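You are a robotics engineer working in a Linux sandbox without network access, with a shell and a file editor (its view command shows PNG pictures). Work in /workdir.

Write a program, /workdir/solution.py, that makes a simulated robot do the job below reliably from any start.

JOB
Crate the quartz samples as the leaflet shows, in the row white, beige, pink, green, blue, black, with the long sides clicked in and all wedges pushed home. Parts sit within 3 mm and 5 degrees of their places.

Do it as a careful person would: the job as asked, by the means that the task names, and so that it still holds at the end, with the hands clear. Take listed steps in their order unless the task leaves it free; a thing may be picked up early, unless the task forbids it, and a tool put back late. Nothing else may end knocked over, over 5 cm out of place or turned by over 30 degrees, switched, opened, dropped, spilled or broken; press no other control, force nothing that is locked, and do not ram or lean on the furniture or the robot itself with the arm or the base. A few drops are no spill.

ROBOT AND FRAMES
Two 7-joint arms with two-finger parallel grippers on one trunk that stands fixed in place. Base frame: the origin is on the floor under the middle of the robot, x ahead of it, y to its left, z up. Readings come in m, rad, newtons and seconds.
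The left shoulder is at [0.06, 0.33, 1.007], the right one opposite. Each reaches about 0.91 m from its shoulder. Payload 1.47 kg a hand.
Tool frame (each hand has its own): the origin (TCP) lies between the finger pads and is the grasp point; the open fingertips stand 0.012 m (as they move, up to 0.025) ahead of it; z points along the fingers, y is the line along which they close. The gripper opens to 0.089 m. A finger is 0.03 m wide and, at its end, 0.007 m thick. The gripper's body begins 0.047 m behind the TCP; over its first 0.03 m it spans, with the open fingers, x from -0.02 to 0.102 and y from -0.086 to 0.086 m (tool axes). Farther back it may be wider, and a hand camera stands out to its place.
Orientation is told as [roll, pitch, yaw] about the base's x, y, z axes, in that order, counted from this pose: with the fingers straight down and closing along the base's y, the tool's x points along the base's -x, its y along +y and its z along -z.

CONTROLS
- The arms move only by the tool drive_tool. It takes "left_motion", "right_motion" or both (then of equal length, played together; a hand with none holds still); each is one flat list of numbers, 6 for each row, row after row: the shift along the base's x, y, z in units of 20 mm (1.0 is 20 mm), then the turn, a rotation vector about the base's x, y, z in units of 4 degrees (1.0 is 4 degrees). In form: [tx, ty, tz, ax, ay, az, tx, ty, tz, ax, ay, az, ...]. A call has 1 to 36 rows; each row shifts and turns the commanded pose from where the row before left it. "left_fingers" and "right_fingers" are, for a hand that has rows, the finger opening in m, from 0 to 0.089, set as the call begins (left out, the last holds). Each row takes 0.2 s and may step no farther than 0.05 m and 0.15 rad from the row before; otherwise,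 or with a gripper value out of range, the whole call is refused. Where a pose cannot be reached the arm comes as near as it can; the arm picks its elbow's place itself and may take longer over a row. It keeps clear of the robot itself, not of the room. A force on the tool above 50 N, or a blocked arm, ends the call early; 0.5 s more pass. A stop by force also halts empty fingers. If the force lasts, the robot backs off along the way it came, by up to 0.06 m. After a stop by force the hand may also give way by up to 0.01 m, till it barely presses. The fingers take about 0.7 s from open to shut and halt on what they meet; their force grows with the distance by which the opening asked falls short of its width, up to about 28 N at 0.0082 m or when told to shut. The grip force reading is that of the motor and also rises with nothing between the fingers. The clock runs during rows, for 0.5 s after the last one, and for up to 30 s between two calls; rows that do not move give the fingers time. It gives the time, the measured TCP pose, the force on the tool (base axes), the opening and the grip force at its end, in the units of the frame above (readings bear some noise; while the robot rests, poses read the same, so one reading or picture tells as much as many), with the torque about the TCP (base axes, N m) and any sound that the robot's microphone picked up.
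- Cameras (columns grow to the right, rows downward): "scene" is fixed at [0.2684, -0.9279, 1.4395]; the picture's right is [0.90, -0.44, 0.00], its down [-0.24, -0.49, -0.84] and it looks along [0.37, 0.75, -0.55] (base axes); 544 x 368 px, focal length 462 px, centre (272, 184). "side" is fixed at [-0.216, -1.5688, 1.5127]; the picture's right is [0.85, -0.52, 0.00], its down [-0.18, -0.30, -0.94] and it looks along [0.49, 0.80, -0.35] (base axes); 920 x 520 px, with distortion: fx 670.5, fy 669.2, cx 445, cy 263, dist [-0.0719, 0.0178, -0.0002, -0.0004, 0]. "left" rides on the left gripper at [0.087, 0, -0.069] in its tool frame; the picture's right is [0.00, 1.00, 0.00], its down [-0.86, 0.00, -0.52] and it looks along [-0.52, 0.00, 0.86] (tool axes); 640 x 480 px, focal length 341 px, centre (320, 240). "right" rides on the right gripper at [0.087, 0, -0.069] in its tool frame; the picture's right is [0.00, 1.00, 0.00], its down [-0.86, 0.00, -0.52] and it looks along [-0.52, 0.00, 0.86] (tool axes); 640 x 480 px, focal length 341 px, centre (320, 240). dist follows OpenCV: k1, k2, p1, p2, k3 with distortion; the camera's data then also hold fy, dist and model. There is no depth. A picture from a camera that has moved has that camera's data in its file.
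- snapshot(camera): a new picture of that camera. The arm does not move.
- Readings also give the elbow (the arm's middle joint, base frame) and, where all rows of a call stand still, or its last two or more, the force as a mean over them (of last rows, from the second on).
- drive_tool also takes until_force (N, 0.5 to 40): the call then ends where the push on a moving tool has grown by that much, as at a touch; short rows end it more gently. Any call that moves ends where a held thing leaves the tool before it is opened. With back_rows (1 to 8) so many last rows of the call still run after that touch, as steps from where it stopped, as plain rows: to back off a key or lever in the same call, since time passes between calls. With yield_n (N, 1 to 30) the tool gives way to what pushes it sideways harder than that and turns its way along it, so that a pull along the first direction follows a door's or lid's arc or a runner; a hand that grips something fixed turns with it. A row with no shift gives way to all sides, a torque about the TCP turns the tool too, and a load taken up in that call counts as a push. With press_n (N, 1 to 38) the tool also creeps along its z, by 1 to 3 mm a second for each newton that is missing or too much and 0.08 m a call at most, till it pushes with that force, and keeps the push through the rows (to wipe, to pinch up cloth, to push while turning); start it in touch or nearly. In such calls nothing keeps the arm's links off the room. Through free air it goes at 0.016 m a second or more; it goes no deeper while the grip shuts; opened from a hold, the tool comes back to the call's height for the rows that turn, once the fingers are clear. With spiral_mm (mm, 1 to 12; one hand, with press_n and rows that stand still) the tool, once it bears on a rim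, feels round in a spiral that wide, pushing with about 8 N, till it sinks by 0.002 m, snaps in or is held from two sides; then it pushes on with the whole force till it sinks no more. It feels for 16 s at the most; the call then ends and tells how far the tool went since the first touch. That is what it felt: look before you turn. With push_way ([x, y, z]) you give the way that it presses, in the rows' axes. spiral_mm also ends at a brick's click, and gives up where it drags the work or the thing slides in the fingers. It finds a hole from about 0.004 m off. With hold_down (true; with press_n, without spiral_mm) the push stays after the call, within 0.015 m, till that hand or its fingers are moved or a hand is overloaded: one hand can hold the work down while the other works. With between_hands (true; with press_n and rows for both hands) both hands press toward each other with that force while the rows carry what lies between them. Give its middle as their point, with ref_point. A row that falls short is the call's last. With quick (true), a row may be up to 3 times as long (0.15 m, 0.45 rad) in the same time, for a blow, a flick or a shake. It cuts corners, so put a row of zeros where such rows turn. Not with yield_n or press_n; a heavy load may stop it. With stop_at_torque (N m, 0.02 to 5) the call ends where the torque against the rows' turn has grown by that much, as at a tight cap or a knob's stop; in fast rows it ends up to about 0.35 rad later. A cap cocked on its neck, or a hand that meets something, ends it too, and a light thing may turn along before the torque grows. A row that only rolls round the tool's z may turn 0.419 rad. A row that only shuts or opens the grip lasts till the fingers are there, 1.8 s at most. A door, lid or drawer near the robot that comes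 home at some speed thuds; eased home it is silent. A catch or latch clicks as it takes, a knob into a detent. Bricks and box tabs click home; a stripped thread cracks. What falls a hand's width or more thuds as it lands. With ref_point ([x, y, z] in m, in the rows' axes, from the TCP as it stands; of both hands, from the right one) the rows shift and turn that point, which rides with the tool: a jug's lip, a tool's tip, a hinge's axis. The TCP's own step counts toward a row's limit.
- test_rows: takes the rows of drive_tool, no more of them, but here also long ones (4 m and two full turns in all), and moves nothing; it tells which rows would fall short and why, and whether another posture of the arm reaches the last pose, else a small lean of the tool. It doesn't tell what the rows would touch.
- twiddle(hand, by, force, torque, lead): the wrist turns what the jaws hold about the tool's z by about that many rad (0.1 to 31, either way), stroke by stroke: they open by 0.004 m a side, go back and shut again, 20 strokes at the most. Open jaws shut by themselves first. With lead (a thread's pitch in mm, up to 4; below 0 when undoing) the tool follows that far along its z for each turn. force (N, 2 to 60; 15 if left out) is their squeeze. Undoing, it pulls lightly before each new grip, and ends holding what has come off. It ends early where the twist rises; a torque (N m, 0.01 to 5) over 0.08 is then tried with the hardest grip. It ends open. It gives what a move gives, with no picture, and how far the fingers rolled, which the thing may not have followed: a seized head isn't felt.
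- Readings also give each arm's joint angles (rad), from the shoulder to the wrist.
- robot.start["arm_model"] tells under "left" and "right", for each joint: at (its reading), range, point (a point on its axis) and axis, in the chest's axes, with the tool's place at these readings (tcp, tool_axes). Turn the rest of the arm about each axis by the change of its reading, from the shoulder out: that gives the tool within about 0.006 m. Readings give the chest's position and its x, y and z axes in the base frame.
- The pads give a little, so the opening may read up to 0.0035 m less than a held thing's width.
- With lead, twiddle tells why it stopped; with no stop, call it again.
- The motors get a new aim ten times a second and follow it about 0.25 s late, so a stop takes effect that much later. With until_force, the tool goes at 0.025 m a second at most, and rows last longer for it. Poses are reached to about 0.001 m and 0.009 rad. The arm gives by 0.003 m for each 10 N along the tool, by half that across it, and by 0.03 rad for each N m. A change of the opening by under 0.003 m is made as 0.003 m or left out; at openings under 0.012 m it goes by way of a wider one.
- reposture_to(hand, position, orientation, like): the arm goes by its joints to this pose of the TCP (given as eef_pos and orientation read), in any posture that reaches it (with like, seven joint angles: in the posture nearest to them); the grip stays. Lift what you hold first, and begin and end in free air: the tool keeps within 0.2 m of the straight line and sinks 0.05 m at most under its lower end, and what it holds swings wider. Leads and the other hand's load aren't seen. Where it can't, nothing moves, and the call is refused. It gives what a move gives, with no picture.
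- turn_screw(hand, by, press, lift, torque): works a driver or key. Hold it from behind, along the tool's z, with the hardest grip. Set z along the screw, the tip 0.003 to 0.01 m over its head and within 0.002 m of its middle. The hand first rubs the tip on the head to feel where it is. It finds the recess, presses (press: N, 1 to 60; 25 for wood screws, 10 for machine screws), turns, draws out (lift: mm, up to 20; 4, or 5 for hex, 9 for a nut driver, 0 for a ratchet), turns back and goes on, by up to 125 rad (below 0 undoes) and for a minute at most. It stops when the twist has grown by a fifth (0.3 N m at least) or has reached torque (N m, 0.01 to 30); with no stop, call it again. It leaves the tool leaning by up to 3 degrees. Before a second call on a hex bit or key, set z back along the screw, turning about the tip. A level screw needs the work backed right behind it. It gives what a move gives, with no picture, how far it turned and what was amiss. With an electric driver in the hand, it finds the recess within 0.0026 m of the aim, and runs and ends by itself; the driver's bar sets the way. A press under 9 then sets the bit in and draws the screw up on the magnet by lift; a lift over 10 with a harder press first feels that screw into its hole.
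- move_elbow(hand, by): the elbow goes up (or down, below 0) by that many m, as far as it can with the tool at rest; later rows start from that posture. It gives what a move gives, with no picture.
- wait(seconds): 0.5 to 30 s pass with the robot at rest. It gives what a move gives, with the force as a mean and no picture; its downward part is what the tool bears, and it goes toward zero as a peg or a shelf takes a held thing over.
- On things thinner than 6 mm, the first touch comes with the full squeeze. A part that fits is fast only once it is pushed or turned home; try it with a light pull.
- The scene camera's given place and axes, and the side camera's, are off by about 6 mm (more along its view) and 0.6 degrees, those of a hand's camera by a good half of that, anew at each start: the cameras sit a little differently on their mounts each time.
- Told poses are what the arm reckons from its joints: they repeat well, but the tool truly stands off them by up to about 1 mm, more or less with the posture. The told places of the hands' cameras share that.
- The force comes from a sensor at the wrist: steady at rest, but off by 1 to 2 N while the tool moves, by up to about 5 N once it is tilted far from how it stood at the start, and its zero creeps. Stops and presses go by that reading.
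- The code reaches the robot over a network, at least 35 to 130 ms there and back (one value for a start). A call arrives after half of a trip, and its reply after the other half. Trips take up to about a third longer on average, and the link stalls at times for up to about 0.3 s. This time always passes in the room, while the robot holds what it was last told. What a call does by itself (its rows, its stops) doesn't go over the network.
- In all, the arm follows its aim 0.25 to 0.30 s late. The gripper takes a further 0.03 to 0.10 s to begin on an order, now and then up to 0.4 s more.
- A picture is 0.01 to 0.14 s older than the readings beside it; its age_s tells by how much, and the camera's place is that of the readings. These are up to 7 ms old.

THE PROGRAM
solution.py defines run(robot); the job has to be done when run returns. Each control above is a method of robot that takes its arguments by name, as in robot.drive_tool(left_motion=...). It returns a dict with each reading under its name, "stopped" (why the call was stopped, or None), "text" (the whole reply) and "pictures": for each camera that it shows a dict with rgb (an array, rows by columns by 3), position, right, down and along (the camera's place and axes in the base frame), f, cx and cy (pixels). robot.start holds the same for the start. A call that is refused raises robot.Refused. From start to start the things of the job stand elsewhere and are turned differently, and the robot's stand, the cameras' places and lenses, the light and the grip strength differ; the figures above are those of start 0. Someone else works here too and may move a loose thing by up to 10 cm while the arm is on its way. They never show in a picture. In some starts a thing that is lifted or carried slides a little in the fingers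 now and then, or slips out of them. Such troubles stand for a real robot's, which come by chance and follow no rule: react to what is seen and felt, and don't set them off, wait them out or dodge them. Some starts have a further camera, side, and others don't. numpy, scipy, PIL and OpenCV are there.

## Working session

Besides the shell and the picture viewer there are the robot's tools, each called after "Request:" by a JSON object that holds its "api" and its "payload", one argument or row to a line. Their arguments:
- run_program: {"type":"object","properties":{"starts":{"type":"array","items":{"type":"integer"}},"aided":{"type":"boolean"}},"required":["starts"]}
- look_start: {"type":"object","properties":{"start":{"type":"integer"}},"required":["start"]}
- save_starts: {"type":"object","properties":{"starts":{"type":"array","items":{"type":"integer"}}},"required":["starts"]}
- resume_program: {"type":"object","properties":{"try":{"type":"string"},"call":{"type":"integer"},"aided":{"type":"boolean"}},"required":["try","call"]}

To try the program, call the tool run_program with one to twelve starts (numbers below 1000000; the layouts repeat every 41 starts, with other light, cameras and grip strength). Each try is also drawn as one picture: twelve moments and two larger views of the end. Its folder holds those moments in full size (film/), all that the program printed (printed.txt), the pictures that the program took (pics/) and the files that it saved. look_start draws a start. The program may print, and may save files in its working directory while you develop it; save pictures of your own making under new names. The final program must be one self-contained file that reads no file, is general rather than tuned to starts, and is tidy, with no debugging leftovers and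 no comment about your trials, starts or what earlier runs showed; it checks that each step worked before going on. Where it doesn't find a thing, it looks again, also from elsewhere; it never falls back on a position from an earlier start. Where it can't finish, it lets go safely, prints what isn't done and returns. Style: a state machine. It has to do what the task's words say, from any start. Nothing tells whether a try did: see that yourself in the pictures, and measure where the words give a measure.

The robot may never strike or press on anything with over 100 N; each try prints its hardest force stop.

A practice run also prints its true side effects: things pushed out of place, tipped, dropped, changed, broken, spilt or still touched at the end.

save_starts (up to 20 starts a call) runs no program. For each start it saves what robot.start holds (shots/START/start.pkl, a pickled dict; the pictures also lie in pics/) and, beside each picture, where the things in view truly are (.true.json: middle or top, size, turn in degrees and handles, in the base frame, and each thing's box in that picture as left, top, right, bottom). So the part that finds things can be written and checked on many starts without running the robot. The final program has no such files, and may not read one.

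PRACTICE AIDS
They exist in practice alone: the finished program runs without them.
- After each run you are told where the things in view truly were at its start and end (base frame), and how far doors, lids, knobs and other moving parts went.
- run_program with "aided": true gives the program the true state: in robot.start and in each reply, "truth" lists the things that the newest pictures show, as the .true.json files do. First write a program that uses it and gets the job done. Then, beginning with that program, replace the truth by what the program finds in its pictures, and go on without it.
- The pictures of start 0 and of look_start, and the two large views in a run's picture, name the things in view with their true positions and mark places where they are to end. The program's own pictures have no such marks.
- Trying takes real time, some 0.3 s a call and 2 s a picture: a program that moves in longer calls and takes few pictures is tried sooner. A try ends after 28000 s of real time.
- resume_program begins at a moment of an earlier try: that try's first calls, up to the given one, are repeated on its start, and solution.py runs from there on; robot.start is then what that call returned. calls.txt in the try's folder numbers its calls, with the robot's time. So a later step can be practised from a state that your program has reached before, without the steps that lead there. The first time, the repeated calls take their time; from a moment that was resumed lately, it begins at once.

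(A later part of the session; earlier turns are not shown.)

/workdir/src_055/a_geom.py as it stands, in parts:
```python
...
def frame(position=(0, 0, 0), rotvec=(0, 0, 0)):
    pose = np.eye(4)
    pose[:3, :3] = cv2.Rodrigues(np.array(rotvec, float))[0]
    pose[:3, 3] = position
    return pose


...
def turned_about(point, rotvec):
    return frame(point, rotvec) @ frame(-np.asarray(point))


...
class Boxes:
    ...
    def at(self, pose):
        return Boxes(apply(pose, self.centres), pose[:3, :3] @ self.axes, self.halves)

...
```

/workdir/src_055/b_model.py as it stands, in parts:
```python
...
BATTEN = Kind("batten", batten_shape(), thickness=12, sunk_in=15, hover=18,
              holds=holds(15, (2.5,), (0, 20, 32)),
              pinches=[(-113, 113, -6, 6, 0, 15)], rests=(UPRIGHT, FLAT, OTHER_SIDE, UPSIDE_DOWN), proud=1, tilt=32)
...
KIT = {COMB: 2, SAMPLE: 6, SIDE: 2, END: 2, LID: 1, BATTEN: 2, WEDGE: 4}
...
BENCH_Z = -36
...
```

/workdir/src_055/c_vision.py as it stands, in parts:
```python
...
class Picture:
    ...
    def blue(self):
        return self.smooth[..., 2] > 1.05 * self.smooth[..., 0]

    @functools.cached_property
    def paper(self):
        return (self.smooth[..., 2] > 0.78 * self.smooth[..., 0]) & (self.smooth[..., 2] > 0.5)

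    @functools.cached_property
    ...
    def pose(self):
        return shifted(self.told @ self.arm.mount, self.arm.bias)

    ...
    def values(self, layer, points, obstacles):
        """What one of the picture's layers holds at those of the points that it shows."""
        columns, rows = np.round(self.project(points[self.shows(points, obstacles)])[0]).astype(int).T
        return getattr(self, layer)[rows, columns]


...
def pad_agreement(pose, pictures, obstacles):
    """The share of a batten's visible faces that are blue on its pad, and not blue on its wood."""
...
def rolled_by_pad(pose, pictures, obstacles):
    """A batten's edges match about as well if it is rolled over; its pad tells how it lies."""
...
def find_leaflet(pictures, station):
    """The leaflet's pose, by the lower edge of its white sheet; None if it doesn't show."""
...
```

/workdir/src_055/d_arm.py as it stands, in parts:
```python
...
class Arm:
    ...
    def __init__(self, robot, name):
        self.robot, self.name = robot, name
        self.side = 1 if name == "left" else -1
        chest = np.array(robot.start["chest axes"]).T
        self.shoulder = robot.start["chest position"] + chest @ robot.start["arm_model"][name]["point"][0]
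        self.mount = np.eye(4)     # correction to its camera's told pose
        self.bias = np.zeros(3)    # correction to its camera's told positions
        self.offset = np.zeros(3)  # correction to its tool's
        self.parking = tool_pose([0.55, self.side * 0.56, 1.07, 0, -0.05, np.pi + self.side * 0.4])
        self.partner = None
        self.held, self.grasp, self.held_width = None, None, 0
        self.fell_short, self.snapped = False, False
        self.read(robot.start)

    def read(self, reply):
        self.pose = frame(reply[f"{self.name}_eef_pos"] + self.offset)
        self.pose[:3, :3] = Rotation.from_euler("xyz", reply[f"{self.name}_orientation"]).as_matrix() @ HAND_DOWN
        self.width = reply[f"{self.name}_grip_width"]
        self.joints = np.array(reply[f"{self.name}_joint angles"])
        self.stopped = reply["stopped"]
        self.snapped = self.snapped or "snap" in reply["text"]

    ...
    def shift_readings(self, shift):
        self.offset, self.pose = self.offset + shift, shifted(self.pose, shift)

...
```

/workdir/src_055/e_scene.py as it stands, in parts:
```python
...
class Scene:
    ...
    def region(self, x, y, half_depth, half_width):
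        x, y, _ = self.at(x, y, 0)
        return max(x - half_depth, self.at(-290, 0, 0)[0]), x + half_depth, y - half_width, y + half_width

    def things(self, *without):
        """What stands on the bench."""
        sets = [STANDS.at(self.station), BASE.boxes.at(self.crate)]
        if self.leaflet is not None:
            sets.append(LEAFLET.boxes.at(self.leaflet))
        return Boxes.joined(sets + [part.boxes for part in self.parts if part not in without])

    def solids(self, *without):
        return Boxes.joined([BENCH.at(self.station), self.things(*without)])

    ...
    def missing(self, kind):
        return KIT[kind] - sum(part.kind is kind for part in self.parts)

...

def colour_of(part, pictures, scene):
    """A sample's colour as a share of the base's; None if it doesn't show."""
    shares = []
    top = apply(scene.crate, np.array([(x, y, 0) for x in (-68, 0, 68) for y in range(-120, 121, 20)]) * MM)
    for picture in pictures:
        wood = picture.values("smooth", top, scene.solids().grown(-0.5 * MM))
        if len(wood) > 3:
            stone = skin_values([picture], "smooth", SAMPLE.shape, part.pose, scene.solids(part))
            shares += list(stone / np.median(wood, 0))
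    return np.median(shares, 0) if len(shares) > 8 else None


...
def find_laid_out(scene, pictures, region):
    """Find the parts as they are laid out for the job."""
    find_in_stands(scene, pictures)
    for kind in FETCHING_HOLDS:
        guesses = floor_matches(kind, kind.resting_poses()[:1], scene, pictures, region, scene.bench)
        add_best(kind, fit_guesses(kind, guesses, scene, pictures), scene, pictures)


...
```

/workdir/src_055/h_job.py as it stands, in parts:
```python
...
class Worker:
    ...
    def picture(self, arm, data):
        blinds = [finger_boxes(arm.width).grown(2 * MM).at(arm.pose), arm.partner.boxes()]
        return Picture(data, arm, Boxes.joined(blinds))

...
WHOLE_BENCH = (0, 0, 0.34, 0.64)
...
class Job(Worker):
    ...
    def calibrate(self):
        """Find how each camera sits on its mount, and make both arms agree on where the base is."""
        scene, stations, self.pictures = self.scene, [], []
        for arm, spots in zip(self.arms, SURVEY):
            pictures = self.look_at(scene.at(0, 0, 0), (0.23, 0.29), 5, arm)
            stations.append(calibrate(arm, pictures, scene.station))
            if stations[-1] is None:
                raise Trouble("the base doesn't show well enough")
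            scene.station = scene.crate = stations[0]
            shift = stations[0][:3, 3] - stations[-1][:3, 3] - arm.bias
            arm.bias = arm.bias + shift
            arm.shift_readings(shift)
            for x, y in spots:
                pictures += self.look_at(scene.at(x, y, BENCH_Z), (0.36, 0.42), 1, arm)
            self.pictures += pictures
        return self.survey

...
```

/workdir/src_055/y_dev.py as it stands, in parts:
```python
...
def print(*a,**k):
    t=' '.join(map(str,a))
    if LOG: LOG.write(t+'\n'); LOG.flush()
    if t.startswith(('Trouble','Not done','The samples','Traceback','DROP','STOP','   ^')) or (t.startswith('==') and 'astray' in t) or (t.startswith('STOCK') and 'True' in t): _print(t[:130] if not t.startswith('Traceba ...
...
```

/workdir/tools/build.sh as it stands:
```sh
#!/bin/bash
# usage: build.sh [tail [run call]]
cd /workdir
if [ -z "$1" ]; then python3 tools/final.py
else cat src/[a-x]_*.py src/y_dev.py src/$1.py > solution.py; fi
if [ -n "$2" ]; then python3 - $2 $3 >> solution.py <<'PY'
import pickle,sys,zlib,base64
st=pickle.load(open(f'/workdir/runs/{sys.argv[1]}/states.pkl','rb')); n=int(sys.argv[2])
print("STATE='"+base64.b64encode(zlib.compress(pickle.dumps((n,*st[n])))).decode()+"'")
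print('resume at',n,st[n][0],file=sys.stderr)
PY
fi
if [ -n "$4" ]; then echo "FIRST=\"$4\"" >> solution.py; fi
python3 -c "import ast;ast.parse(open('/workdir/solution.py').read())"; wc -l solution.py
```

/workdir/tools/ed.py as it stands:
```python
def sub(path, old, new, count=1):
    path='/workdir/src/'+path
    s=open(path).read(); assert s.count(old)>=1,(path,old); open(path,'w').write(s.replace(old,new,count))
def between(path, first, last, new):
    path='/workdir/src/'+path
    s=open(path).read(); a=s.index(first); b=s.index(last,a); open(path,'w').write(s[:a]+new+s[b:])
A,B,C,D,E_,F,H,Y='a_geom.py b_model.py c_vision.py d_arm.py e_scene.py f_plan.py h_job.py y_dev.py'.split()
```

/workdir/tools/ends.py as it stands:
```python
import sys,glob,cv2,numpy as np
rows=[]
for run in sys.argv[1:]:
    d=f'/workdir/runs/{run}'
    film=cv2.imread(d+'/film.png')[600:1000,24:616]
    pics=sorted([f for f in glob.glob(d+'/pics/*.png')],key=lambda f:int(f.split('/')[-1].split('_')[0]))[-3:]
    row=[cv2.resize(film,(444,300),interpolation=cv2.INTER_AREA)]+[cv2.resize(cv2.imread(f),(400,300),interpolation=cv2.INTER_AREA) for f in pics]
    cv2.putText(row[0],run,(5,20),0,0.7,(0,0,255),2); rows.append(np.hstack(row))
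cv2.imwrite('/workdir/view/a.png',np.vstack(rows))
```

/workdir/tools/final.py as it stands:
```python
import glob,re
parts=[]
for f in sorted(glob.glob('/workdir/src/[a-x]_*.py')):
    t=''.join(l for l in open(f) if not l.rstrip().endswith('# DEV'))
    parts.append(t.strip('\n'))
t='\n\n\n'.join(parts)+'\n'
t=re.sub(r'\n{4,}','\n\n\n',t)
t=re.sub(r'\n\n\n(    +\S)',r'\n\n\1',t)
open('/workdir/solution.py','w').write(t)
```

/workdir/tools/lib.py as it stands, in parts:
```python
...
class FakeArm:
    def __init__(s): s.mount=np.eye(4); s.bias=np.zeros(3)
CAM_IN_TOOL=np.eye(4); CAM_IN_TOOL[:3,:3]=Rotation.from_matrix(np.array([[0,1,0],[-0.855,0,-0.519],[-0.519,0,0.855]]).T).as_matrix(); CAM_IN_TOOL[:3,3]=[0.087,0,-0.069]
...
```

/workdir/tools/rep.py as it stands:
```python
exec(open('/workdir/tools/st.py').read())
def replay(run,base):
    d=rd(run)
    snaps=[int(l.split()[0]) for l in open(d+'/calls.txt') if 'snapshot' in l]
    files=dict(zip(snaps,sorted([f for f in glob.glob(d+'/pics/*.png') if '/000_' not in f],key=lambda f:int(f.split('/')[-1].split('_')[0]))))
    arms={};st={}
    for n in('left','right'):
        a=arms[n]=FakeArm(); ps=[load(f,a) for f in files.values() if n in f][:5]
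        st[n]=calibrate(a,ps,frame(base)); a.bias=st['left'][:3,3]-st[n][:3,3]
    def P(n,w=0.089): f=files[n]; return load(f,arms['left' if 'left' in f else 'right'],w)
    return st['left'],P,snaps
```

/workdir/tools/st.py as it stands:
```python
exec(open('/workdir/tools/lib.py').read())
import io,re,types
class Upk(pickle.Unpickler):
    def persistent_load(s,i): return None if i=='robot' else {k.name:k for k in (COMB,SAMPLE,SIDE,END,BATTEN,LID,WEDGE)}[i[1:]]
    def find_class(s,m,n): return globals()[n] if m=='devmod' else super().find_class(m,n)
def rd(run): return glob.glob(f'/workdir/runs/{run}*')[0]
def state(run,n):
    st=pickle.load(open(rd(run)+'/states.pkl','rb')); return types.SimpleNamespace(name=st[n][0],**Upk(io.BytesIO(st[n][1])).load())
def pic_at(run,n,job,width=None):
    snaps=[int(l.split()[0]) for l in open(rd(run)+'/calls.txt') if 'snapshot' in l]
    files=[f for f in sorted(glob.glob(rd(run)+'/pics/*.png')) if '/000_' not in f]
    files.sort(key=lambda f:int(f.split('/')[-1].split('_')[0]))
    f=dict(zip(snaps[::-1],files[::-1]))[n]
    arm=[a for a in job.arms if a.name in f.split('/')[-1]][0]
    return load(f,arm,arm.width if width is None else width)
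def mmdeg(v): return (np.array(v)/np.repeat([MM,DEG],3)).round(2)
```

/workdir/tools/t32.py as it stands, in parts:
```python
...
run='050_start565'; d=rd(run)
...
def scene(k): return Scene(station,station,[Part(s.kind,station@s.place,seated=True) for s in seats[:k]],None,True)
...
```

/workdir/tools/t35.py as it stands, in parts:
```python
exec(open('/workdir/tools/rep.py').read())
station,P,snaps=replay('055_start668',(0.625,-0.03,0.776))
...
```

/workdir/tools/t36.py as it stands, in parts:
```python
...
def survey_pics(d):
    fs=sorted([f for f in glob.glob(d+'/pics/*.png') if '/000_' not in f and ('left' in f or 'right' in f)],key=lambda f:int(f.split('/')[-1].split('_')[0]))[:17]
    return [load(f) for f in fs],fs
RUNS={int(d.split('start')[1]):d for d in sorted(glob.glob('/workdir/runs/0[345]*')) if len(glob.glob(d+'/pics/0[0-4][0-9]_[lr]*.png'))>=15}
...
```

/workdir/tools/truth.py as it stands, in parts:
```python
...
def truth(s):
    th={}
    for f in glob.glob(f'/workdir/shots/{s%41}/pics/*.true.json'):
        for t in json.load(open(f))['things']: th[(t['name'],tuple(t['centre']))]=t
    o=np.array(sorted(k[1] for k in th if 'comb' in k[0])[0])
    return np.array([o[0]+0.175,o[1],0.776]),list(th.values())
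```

```bash
cd /workdir; python3 - <<'EOF'
exec(open('/workdir/tools/ed.py').read())
sub(C,'''        return self.smooth[..., 2] > 1.05 * self.smooth[..., 0]
''','''        return self.smooth[..., 2] > 1.52 * self.arm.tint * self.smooth[..., 0]
''')
sub(C,'''        return (self.smooth[..., 2] > 0.78 * self.smooth[..., 0]) & (self.smooth[..., 2] > 0.5)
''','''        return self.smooth[..., 2] > self.arm.tint * np.maximum(1.12 * self.smooth[..., 0], 0.72)
''')
sub(D,'''        self.offset = np.zeros(3)  # correction to its tool's
''','''        self.offset = np.zeros(3)  # correction to its tool's
        self.tint = 0.69           # the bench's blue as a share of its red, to its camera
''')
sub(E_,'''def colour_of(part, pictures, scene):''','''def bench_tint(pictures, scene):
    """The bench's blue as a share of its red, round the base."""
    points = np.array([scene.at(x, y, BENCH_Z + 2) for x in range(-160, 161, 20) for y in range(-200, 261, 20)])
    red, _, blue = np.concatenate([picture.values("smooth", points, scene.things()) for picture in pictures]).T
    return np.median(blue / np.maximum(red, 0.01))


def colour_of(part, pictures, scene):''')
sub(H,'''            arm.shift_readings(shift)
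            for x, y in spots:''','''            arm.shift_readings(shift)
            arm.tint = bench_tint(pictures, scene)
            for x, y in spots:''')
sub(H,'''"""Find how each camera sits on its mount, and make both arms agree on where the base is."""''','''"""Find how each camera sits on its mount and tints the bench; make both arms agree on where the base is."""''')
EOF
sed -i 's/s.bias=np.zeros(3)$/s.bias=np.zeros(3); s.tint=0.69/' tools/lib.py
cat > tools/t37.py <<'EOF'
exec(open('/workdir/tools/t36.py').read().split("def one")[0])
def tinted(s):
    ps,fs=survey_pics(RUNS[s]); station=frame(truth(s)[0]); sc=Scene(station,station,[]); t=[]
    for arm in('left','right'):
        mine=[p for p,f in zip(ps,fs) if arm in f]; t.append(bench_tint(mine[:5],sc))
        for p in mine: p.arm.tint=t[-1]
    return ps,station,t
def one(s):
    ps,station,t=tinted(s)
    L=find_leaflet(ps,station)
    return f'{s:4d} lay {s%41:2d} tint {t[0]:.2f} {t[1]:.2f} '+('None' if L is None else f'{(L[0,3]-station[0,3])*1000:4.0f} {(L[1,3]-station[1,3])*1000:5.0f} {np.degrees(np.arctan2(-L[0,1],L[1,1])):4.0f}')
if __name__=='__main__':
    with Pool(2) as p:
        for o in p.map(one,sorted(RUNS,key=lambda s:s%41)): print(o)
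EOF
python3 tools/t37.py | paste - -
```

```text
 205 lay  0 tint 0.74 0.77  232  -300    6	  83 lay  1 tint 0.67 0.68  192  -184   -4
 411 lay  1 tint 0.67 0.68  196  -184   -2	 452 lay  1 tint 0.36 0.67  196  -188   -4
 534 lay  1 tint 0.64 0.62  196  -188   -4	 248 lay  2 tint 0.64 0.66  188  -244    4
 331 lay  3 tint 0.70 0.69  176  -320   10	 659 lay  3 tint 0.61 0.63  172  -296   10
 497 lay  5 tint 0.61 0.62  188  -264    4	 375 lay  6 tint 0.67 0.66  232  -244   -2
 621 lay  6 tint 0.67 0.68  232  -244   -2	 581 lay  7 tint 0.67 0.58  228  -284   -2
 419 lay  9 tint 0.59 0.60  188  -320   -2	 338 lay 10 tint 0.69 0.68  188  -292    8
 503 lay 11 tint 0.68 0.66  212  -316   -2	 463 lay 12 tint 0.64 0.69  204  -224   -8
 668 lay 12 tint 0.75 0.80  204  -228   -8	  96 lay 14 tint 0.65 0.70  200  -320    6
 137 lay 14 tint 0.74 0.76  208  -328    6	 301 lay 14 tint 0.71 0.71  204  -316    6
  97 lay 15 tint 0.66 0.64  208  -280    8	 220 lay 15 tint 0.68 0.63  212  -268    6
 549 lay 16 tint 0.64 0.67  164  -252   -2	 345 lay 17 tint 0.74 0.69  204  -144   -2
 427 lay 17 tint 0.62 0.62  204  -140   -2	 100 lay 18 tint 0.68 0.67  224  -272   -2
 592 lay 18 tint 0.67 0.60  220  -272   -2	 101 lay 19 tint 0.65 0.63  200  -256    2
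 306 lay 19 tint 0.73 0.63  200  -256    2	 470 lay 19 tint 0.64 0.64  204  -260    2
 634 lay 19 tint 0.71 0.66  204  -260    2	 676 lay 20 tint 0.72 0.72  192  -312   -4
 104 lay 22 tint 0.72 0.75  236  -156    2	 145 lay 22 tint 0.71 0.58  228  -148    2
 268 lay 22 tint 0.74 0.67  232  -160    2	 433 lay 23 tint 0.70 0.67  196  -296   -4
 556 lay 23 tint 0.70 0.71  192  -284   -4	 231 lay 26 tint 0.74 0.73  156  -252    6
 518 lay 26 tint 0.62 0.64  152  -252    6	 314 lay 27 tint 0.71 0.67  216  -196   -2
 601 lay 27 tint 0.63 0.58  216  -204   -2	 317 lay 30 tint 0.70 0.72  188  -128   -2
 481 lay 30 tint 0.69 0.63  180  -136   -2	 359 lay 31 tint 0.66 0.66  192  -144  -12
 114 lay 32 tint 0.70 0.70  216  -208    4	 237 lay 32 tint 0.70 0.66  216  -212    4
 565 lay 32 tint 0.63 0.63  212  -204    4	 647 lay 32 tint 0.70 0.70  216  -212    4
 320 lay 33 tint 0.61 0.62  188  -324    6	 402 lay 33 tint 0.65 0.63  188  -332    6
 526 lay 34 tint 0.67 0.72  224  -300    2	 364 lay 36 tint 0.67 0.67  200  -160    4
 446 lay 36 tint 0.69 0.66  192  -144    4	 325 lay 38 tint 0.67 0.64  172  -372    8
 489 lay 38 tint 0.71 0.76  172  -372   10	 612 lay 38 tint 0.66 0.71  176  -376    8
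 572 lay 39 tint 0.64 0.67  196  -240  -14	
```

```bash
cd /workdir; cat > tools/t38.py <<'EOF'
exec(open('/workdir/tools/rep.py').read())
import builtins
def one(run):
    s=int(run.split('start')[1]); base,th=truth(s)
    station,P,snaps=replay(run,base)
    ps=[P(n) for n in snaps[:17]]
    sc=Scene(station,station,[])
    for a in {p.arm for p in ps}: a.tint=bench_tint([p for p in ps if p.arm is a][:5],sc)
    sc.leaflet=find_leaflet(ps,station)
    find_laid_out(sc,ps,sc.region(*WHOLE_BENCH)); sc.surveyed=True
    out=[f'{run} missing {[k.name for k in KIT if sc.missing(k)]}']
    for p in sc.parts:
        if p.kind is BATTEN:
            S=sc.solids(p)
            out.append(f'   batten {np.round(p.pose[:3,3]*1000)} agree {[round(float(pad_agreement(p.pose,[q for q in ps if q.arm is a],S)),2) for a in {p.arm for p in ps}]} flipped-agree {pad_agreement(p.pose@turned_about(BATTEN.shape.middle,(np.pi,0,0)),ps,S):.2f} kept {rolled_by_pad(p.pose,ps,S) is p.pose}')
    return '\n'.join(out)
from multiprocessing import Pool
with Pool(2) as p:
    for o in p.map(one,'055_start668 046_start452 038_start205 041_start419 050_start601 046_start489'.split()): print('>>',o.replace('\n','\n>>'))
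EOF
python3 tools/t38.py | grep ">>"; sed -i 's/^def P(n,w=0.089)/for n in arms: arms[n].tint=bench_tint([load(f,arms[n]) for f in files.values() if n in f][:5],Scene(station,station,[]))\ndef P(n,w=0.089)/' tools/t32.py; python3 tools/t32.py | grep -v found
```

```text
>> 055_start668 missing []
>>   batten [845.  79. 739.] agree [0.98, 0.98] flipped-agree 0.20 kept True
>>   batten [651. 236. 740.] agree [1.0, 0.94] flipped-agree 0.20 kept True
>> 046_start452 missing []
>>   batten [788. 182. 740.] agree [0.94, 0.86] flipped-agree 0.38 kept True
>>   batten [651. 510. 740.] agree [1.0, 0.96] flipped-agree 0.27 kept True
>> 038_start205 missing []
>>   batten [658. 159. 740.] agree [0.93, 0.87] flipped-agree 0.25 kept True
>>   batten [695. 233. 740.] agree [0.98, 0.91] flipped-agree 0.21 kept True
>> 041_start419 missing []
>>   batten [725.  71. 741.] agree [0.97, 0.97] flipped-agree 0.25 kept True
>>   batten [626. 444. 741.] agree [1.0, 1.0] flipped-agree 0.30 kept True
>> 050_start601 missing []
>>   batten [712. 230. 740.] agree [0.98, 0.94] flipped-agree 0.25 kept True
>>   batten [773. 274. 741.] agree [0.98, 0.94] flipped-agree 0.24 kept True
>> 046_start489 missing []
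>>   batten [780. 239. 741.] agree [0.99, 0.93] flipped-agree 0.31 kept True
>>   batten [852. 175. 740.] agree [0.96, 0.86] flipped-agree 0.33 kept True
STOCK batten True 0 [750.9 229.4 746.3] [-0.  1.  0.]
STOCK batten False 0 [622.4 267.5 747.8] [-0.  0.  1.]
331 [750. 237. 746.] up [ 0.09 -1.    0.  ]
    roll 0 0.72 0.98 [ 0.09 -1.    0.  ]
    roll 90 0.42 0.35 [ 0.01 -0.   -1.  ]
    roll 180 0.59 0.21 [-0.09  1.   -0.  ]
    roll 270 0.35 0.74 [ 0.01 -0.    1.  ]
331 [622. 268. 740.] up [ 0. -0.  1.]
    roll 0 0.6 0.91 [0. 0. 1.]
    roll 90 0.35 0.41 [-0.02  1.    0.  ]
    roll 180 0.51 0.23 [ 0.  0. -1.]
    roll 270 0.35 0.59 [ 0.02 -1.   -0.  ]
STOCK batten True 0 [634.4 244.  746.3] [ 0.  1. -0.]
416 [636. 237. 746.] up [-0.21  0.98 -0.  ]
    roll 0 0.75 1.0 [-0.21  0.98 -0.01]
    roll 90 0.34 0.35 [ 0.   -0.01 -1.  ]
    roll 180 0.62 0.2 [ 0.21 -0.98  0.  ]
    roll 270 0.38 0.54 [0. 0. 1.]
STOCK batten True 0 [ 626.1 -258.6  750.3] [ 0.01  0.37 -0.93]
516 [ 626. -261.  757.] up [-0.01  0.37 -0.93]
    roll 0 0.55 0.91 [-0.01  0.37 -0.93]
    roll 90 0.29 0.37 [ 0.   -0.93 -0.37]
    roll 180 0.37 0.08 [ 0.01 -0.36  0.93]
    roll 270 0.37 0.31 [-0.01  0.93  0.37]
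(583,) [699.  20. 865.] up [0. 0. 1.]
    roll 0 0.78 0.0 [-0.  0.  1.]
    roll 90 0.23 0.19 [1.   0.01 0.  ]
    roll 180 0.47 0.83 [ 0. -0. -1.]
    roll 270 0.09 0.5 [-1. -0. -0.]
(586, 589) [699.  20. 865.] up [0. 0. 1.]
    roll 0 0.5 0.17 [-0. -0.  1.]
    roll 90 0.33 0.37 [1.   0.02 0.  ]
    roll 180 0.43 0.81 [-0.   -0.01 -1.  ]
    roll 270 0.27 0.41 [-1. -0. -0.]
(661, 663, 665) [699.  20. 865.] up [0. 0. 1.]
    roll 0 0.52 0.18 [0. 0. 1.]
    roll 90 0.31 0.17 [1.   0.01 0.  ]
    roll 180 0.39 0.84 [-0. -0. -1.]
    roll 270 0.28 0.64 [-1. -0. -0.]
```

```bash
cd /workdir; python3 tools/ends.py 055_start621 055_start634 055_start647 055_start659 055_start676; tools/build.sh; awk 'length>120' solution.py | wc -l
```

```text
2610 solution.py
0
```

View /workdir/view/a.png

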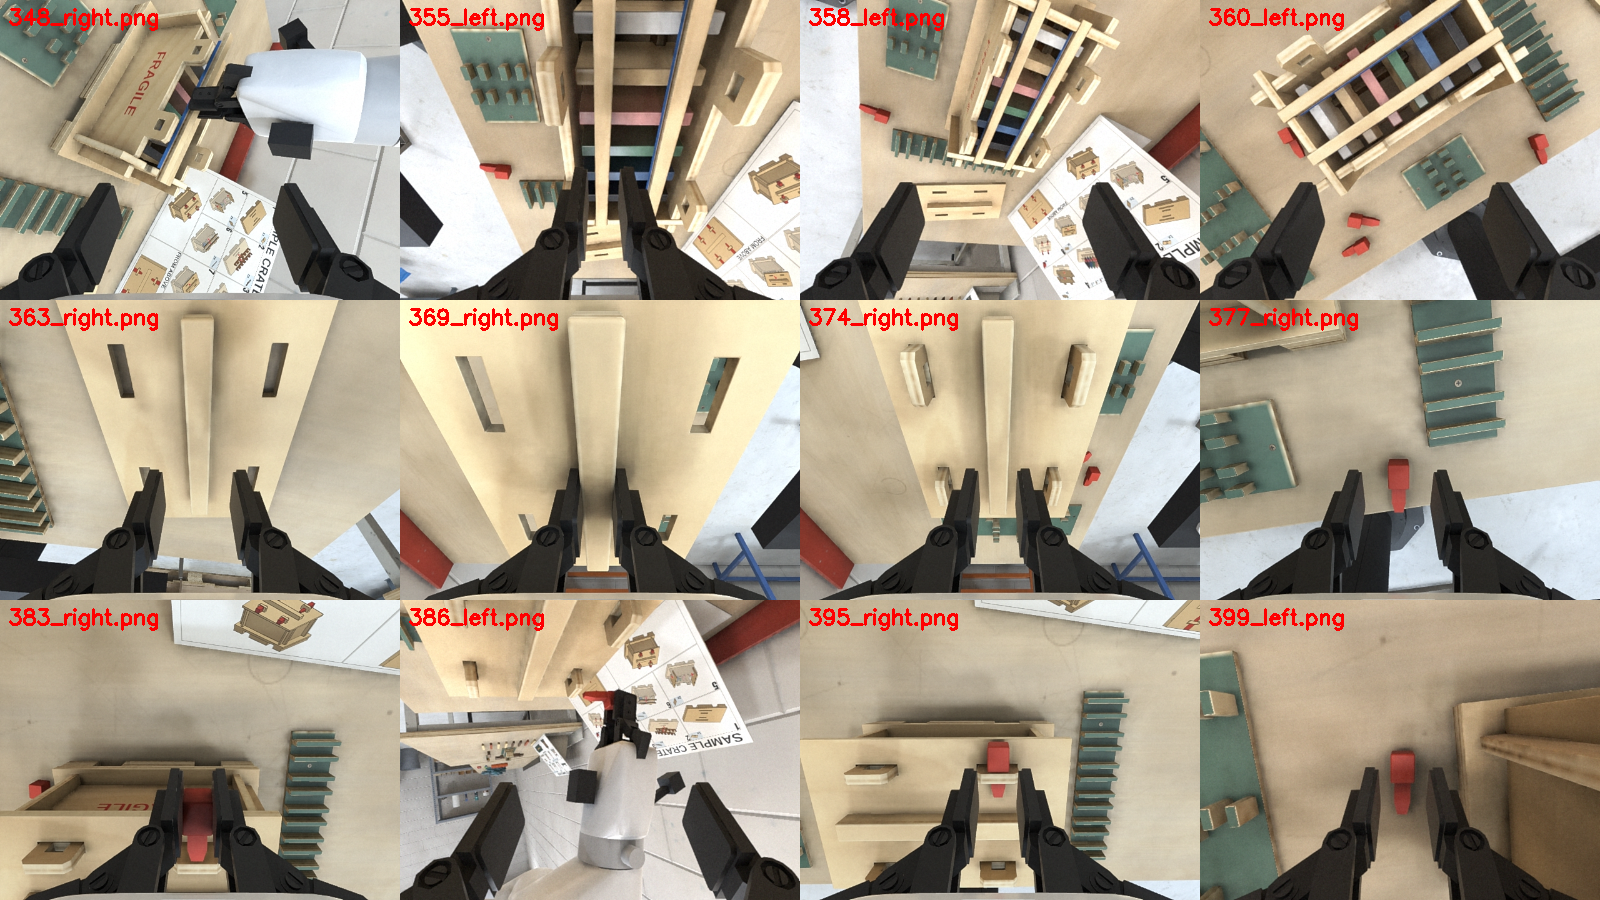

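Request:
{"api": "run_program", "payload": {
  "starts": [668]
}}

```text
start 668: the program ran to its end; ended at 1067 s after 424 calls; force stops 0; side effects: none; picture: runs/056_start668/film.png
truly, at the start (base frame, m): notched comb middle [0.45, -0.03, 0.766], turned -90.0 degrees; short crate end middle [0.512, 0.28, 0.798], turned 0.0 degrees; padded batten middle [0.651, 0.236, 0.747], turned 0.0 degrees; notched comb middle [0.494, -0.03, 0.766], turned -90.0 degrees; short crate end middle [0.688, 0.28, 0.798], turned 0.0 degrees; padded batten middle [0.844, 0.078, 0.747], turned -66.0 degrees; white quartz sample middle [0.625, -0.245, 0.786], turned -90.0 degrees; beige quartz sample middle [0.475, -0.245, 0.786], turned -90.0 degrees; pink quartz sample middle [0.725, -0.245, 0.786], turned -90.0 degrees; green quartz sample middle [0.525, -0.245, 0.786], turned -90.0 degrees; blue quartz sample middle [0.675, -0.245, 0.786], turned -90.0 degrees; black quartz sample middle [0.575, -0.245, 0.786], turned -90.0 degrees; slotted crate lid middle [0.643, -0.427, 0.753], turned -166.0 degrees; red crate wedge middle [0.443, 0.171, 0.75], turned -2.0 degrees; red crate wedge middle [0.672, 0.406, 0.75], turned -85.0 degrees; red crate wedge middle [0.649, 0.148, 0.75], turned 83.0 degrees
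truly, at the end (base frame, m): notched comb middle [0.599, -0.03, 0.785], turned -90.0 degrees; short crate end middle [0.625, 0.075, 0.828], turned 0.0 degrees; notched comb middle [0.651, -0.03, 0.785], turned -90.0 degrees; short crate end middle [0.625, -0.134, 0.828], turned 0.0 degrees; padded batten middle [0.651, -0.03, 0.872], turned 90.0 degrees; white quartz sample middle [0.626, 0.053, 0.824], turned 180.0 degrees; beige quartz sample middle [0.625, 0.02, 0.824], turned 180.0 degrees; pink quartz sample middle [0.626, -0.013, 0.824], turned -1.0 degrees; green quartz sample middle [0.626, -0.047, 0.824], turned 0.0 degrees; blue quartz sample middle [0.626, -0.079, 0.824], turned 0.0 degrees; black quartz sample middle [0.626, -0.112, 0.824], turned 0.0 degrees; slotted crate lid middle [0.626, -0.029, 0.894], turned 90.0 degrees; red crate wedge middle [0.571, 0.026, 0.899], turned -90.0 degrees; red crate wedge middle [0.571, -0.085, 0.899], turned -90.0 degrees; red crate wedge middle [0.679, 0.025, 0.899], turned 90.0 degrees; red crate wedge middle [0.679, -0.085, 0.899], turned 90.0 degrees
The samples are crated.
```

```bash
cd /workdir; wc -l solution.py; cmp solution.py runs/056_start668/solution.py && echo same; rm -rf src_056; cp -r src src_056; ls runs/056_start668/pics/*.png | sed 's/.*\///' | tail -36 | tr '\n' ' '; python3 - <<'EOF'
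import glob,cv2,numpy as np
fs=sorted([f for f in glob.glob('/workdir/runs/056_start668/pics/*.png') if '/000_' not in f],key=lambda f:int(f.split('/')[-1].split('_')[0]))[-27:-15]
ims=[]
for f in fs:
    im=cv2.resize(cv2.imread(f),(400,300)); cv2.putText(im,f.split('/')[-1],(8,24),0,0.7,(0,0,255),2); ims.append(im)
cv2.imwrite('/workdir/view/a.png',np.vstack([np.hstack(ims[i:i+4]) for i in range(0,12,4)]))
EOF
```

```text
2610 solution.py
same
319_right.png 324_left.png 327_left.png 330_left.png 332_left.png 336_left.png 338_left.png 340_left.png 346_left.png 348_right.png 355_left.png 358_left.png 360_left.png 363_right.png 369_right.png 374_right.png 377_right.png 383_right.png 386_left.png 395_right.png 399_left.png 405_left.png 410_right.png 418_left.png 421_left.png 428_left.png 432_right.png 437_left.png 440_right.png 449_left.png 452_right.png 459_right.png 466_right.png 469_right.png 471_right.png 473_right.png 
```

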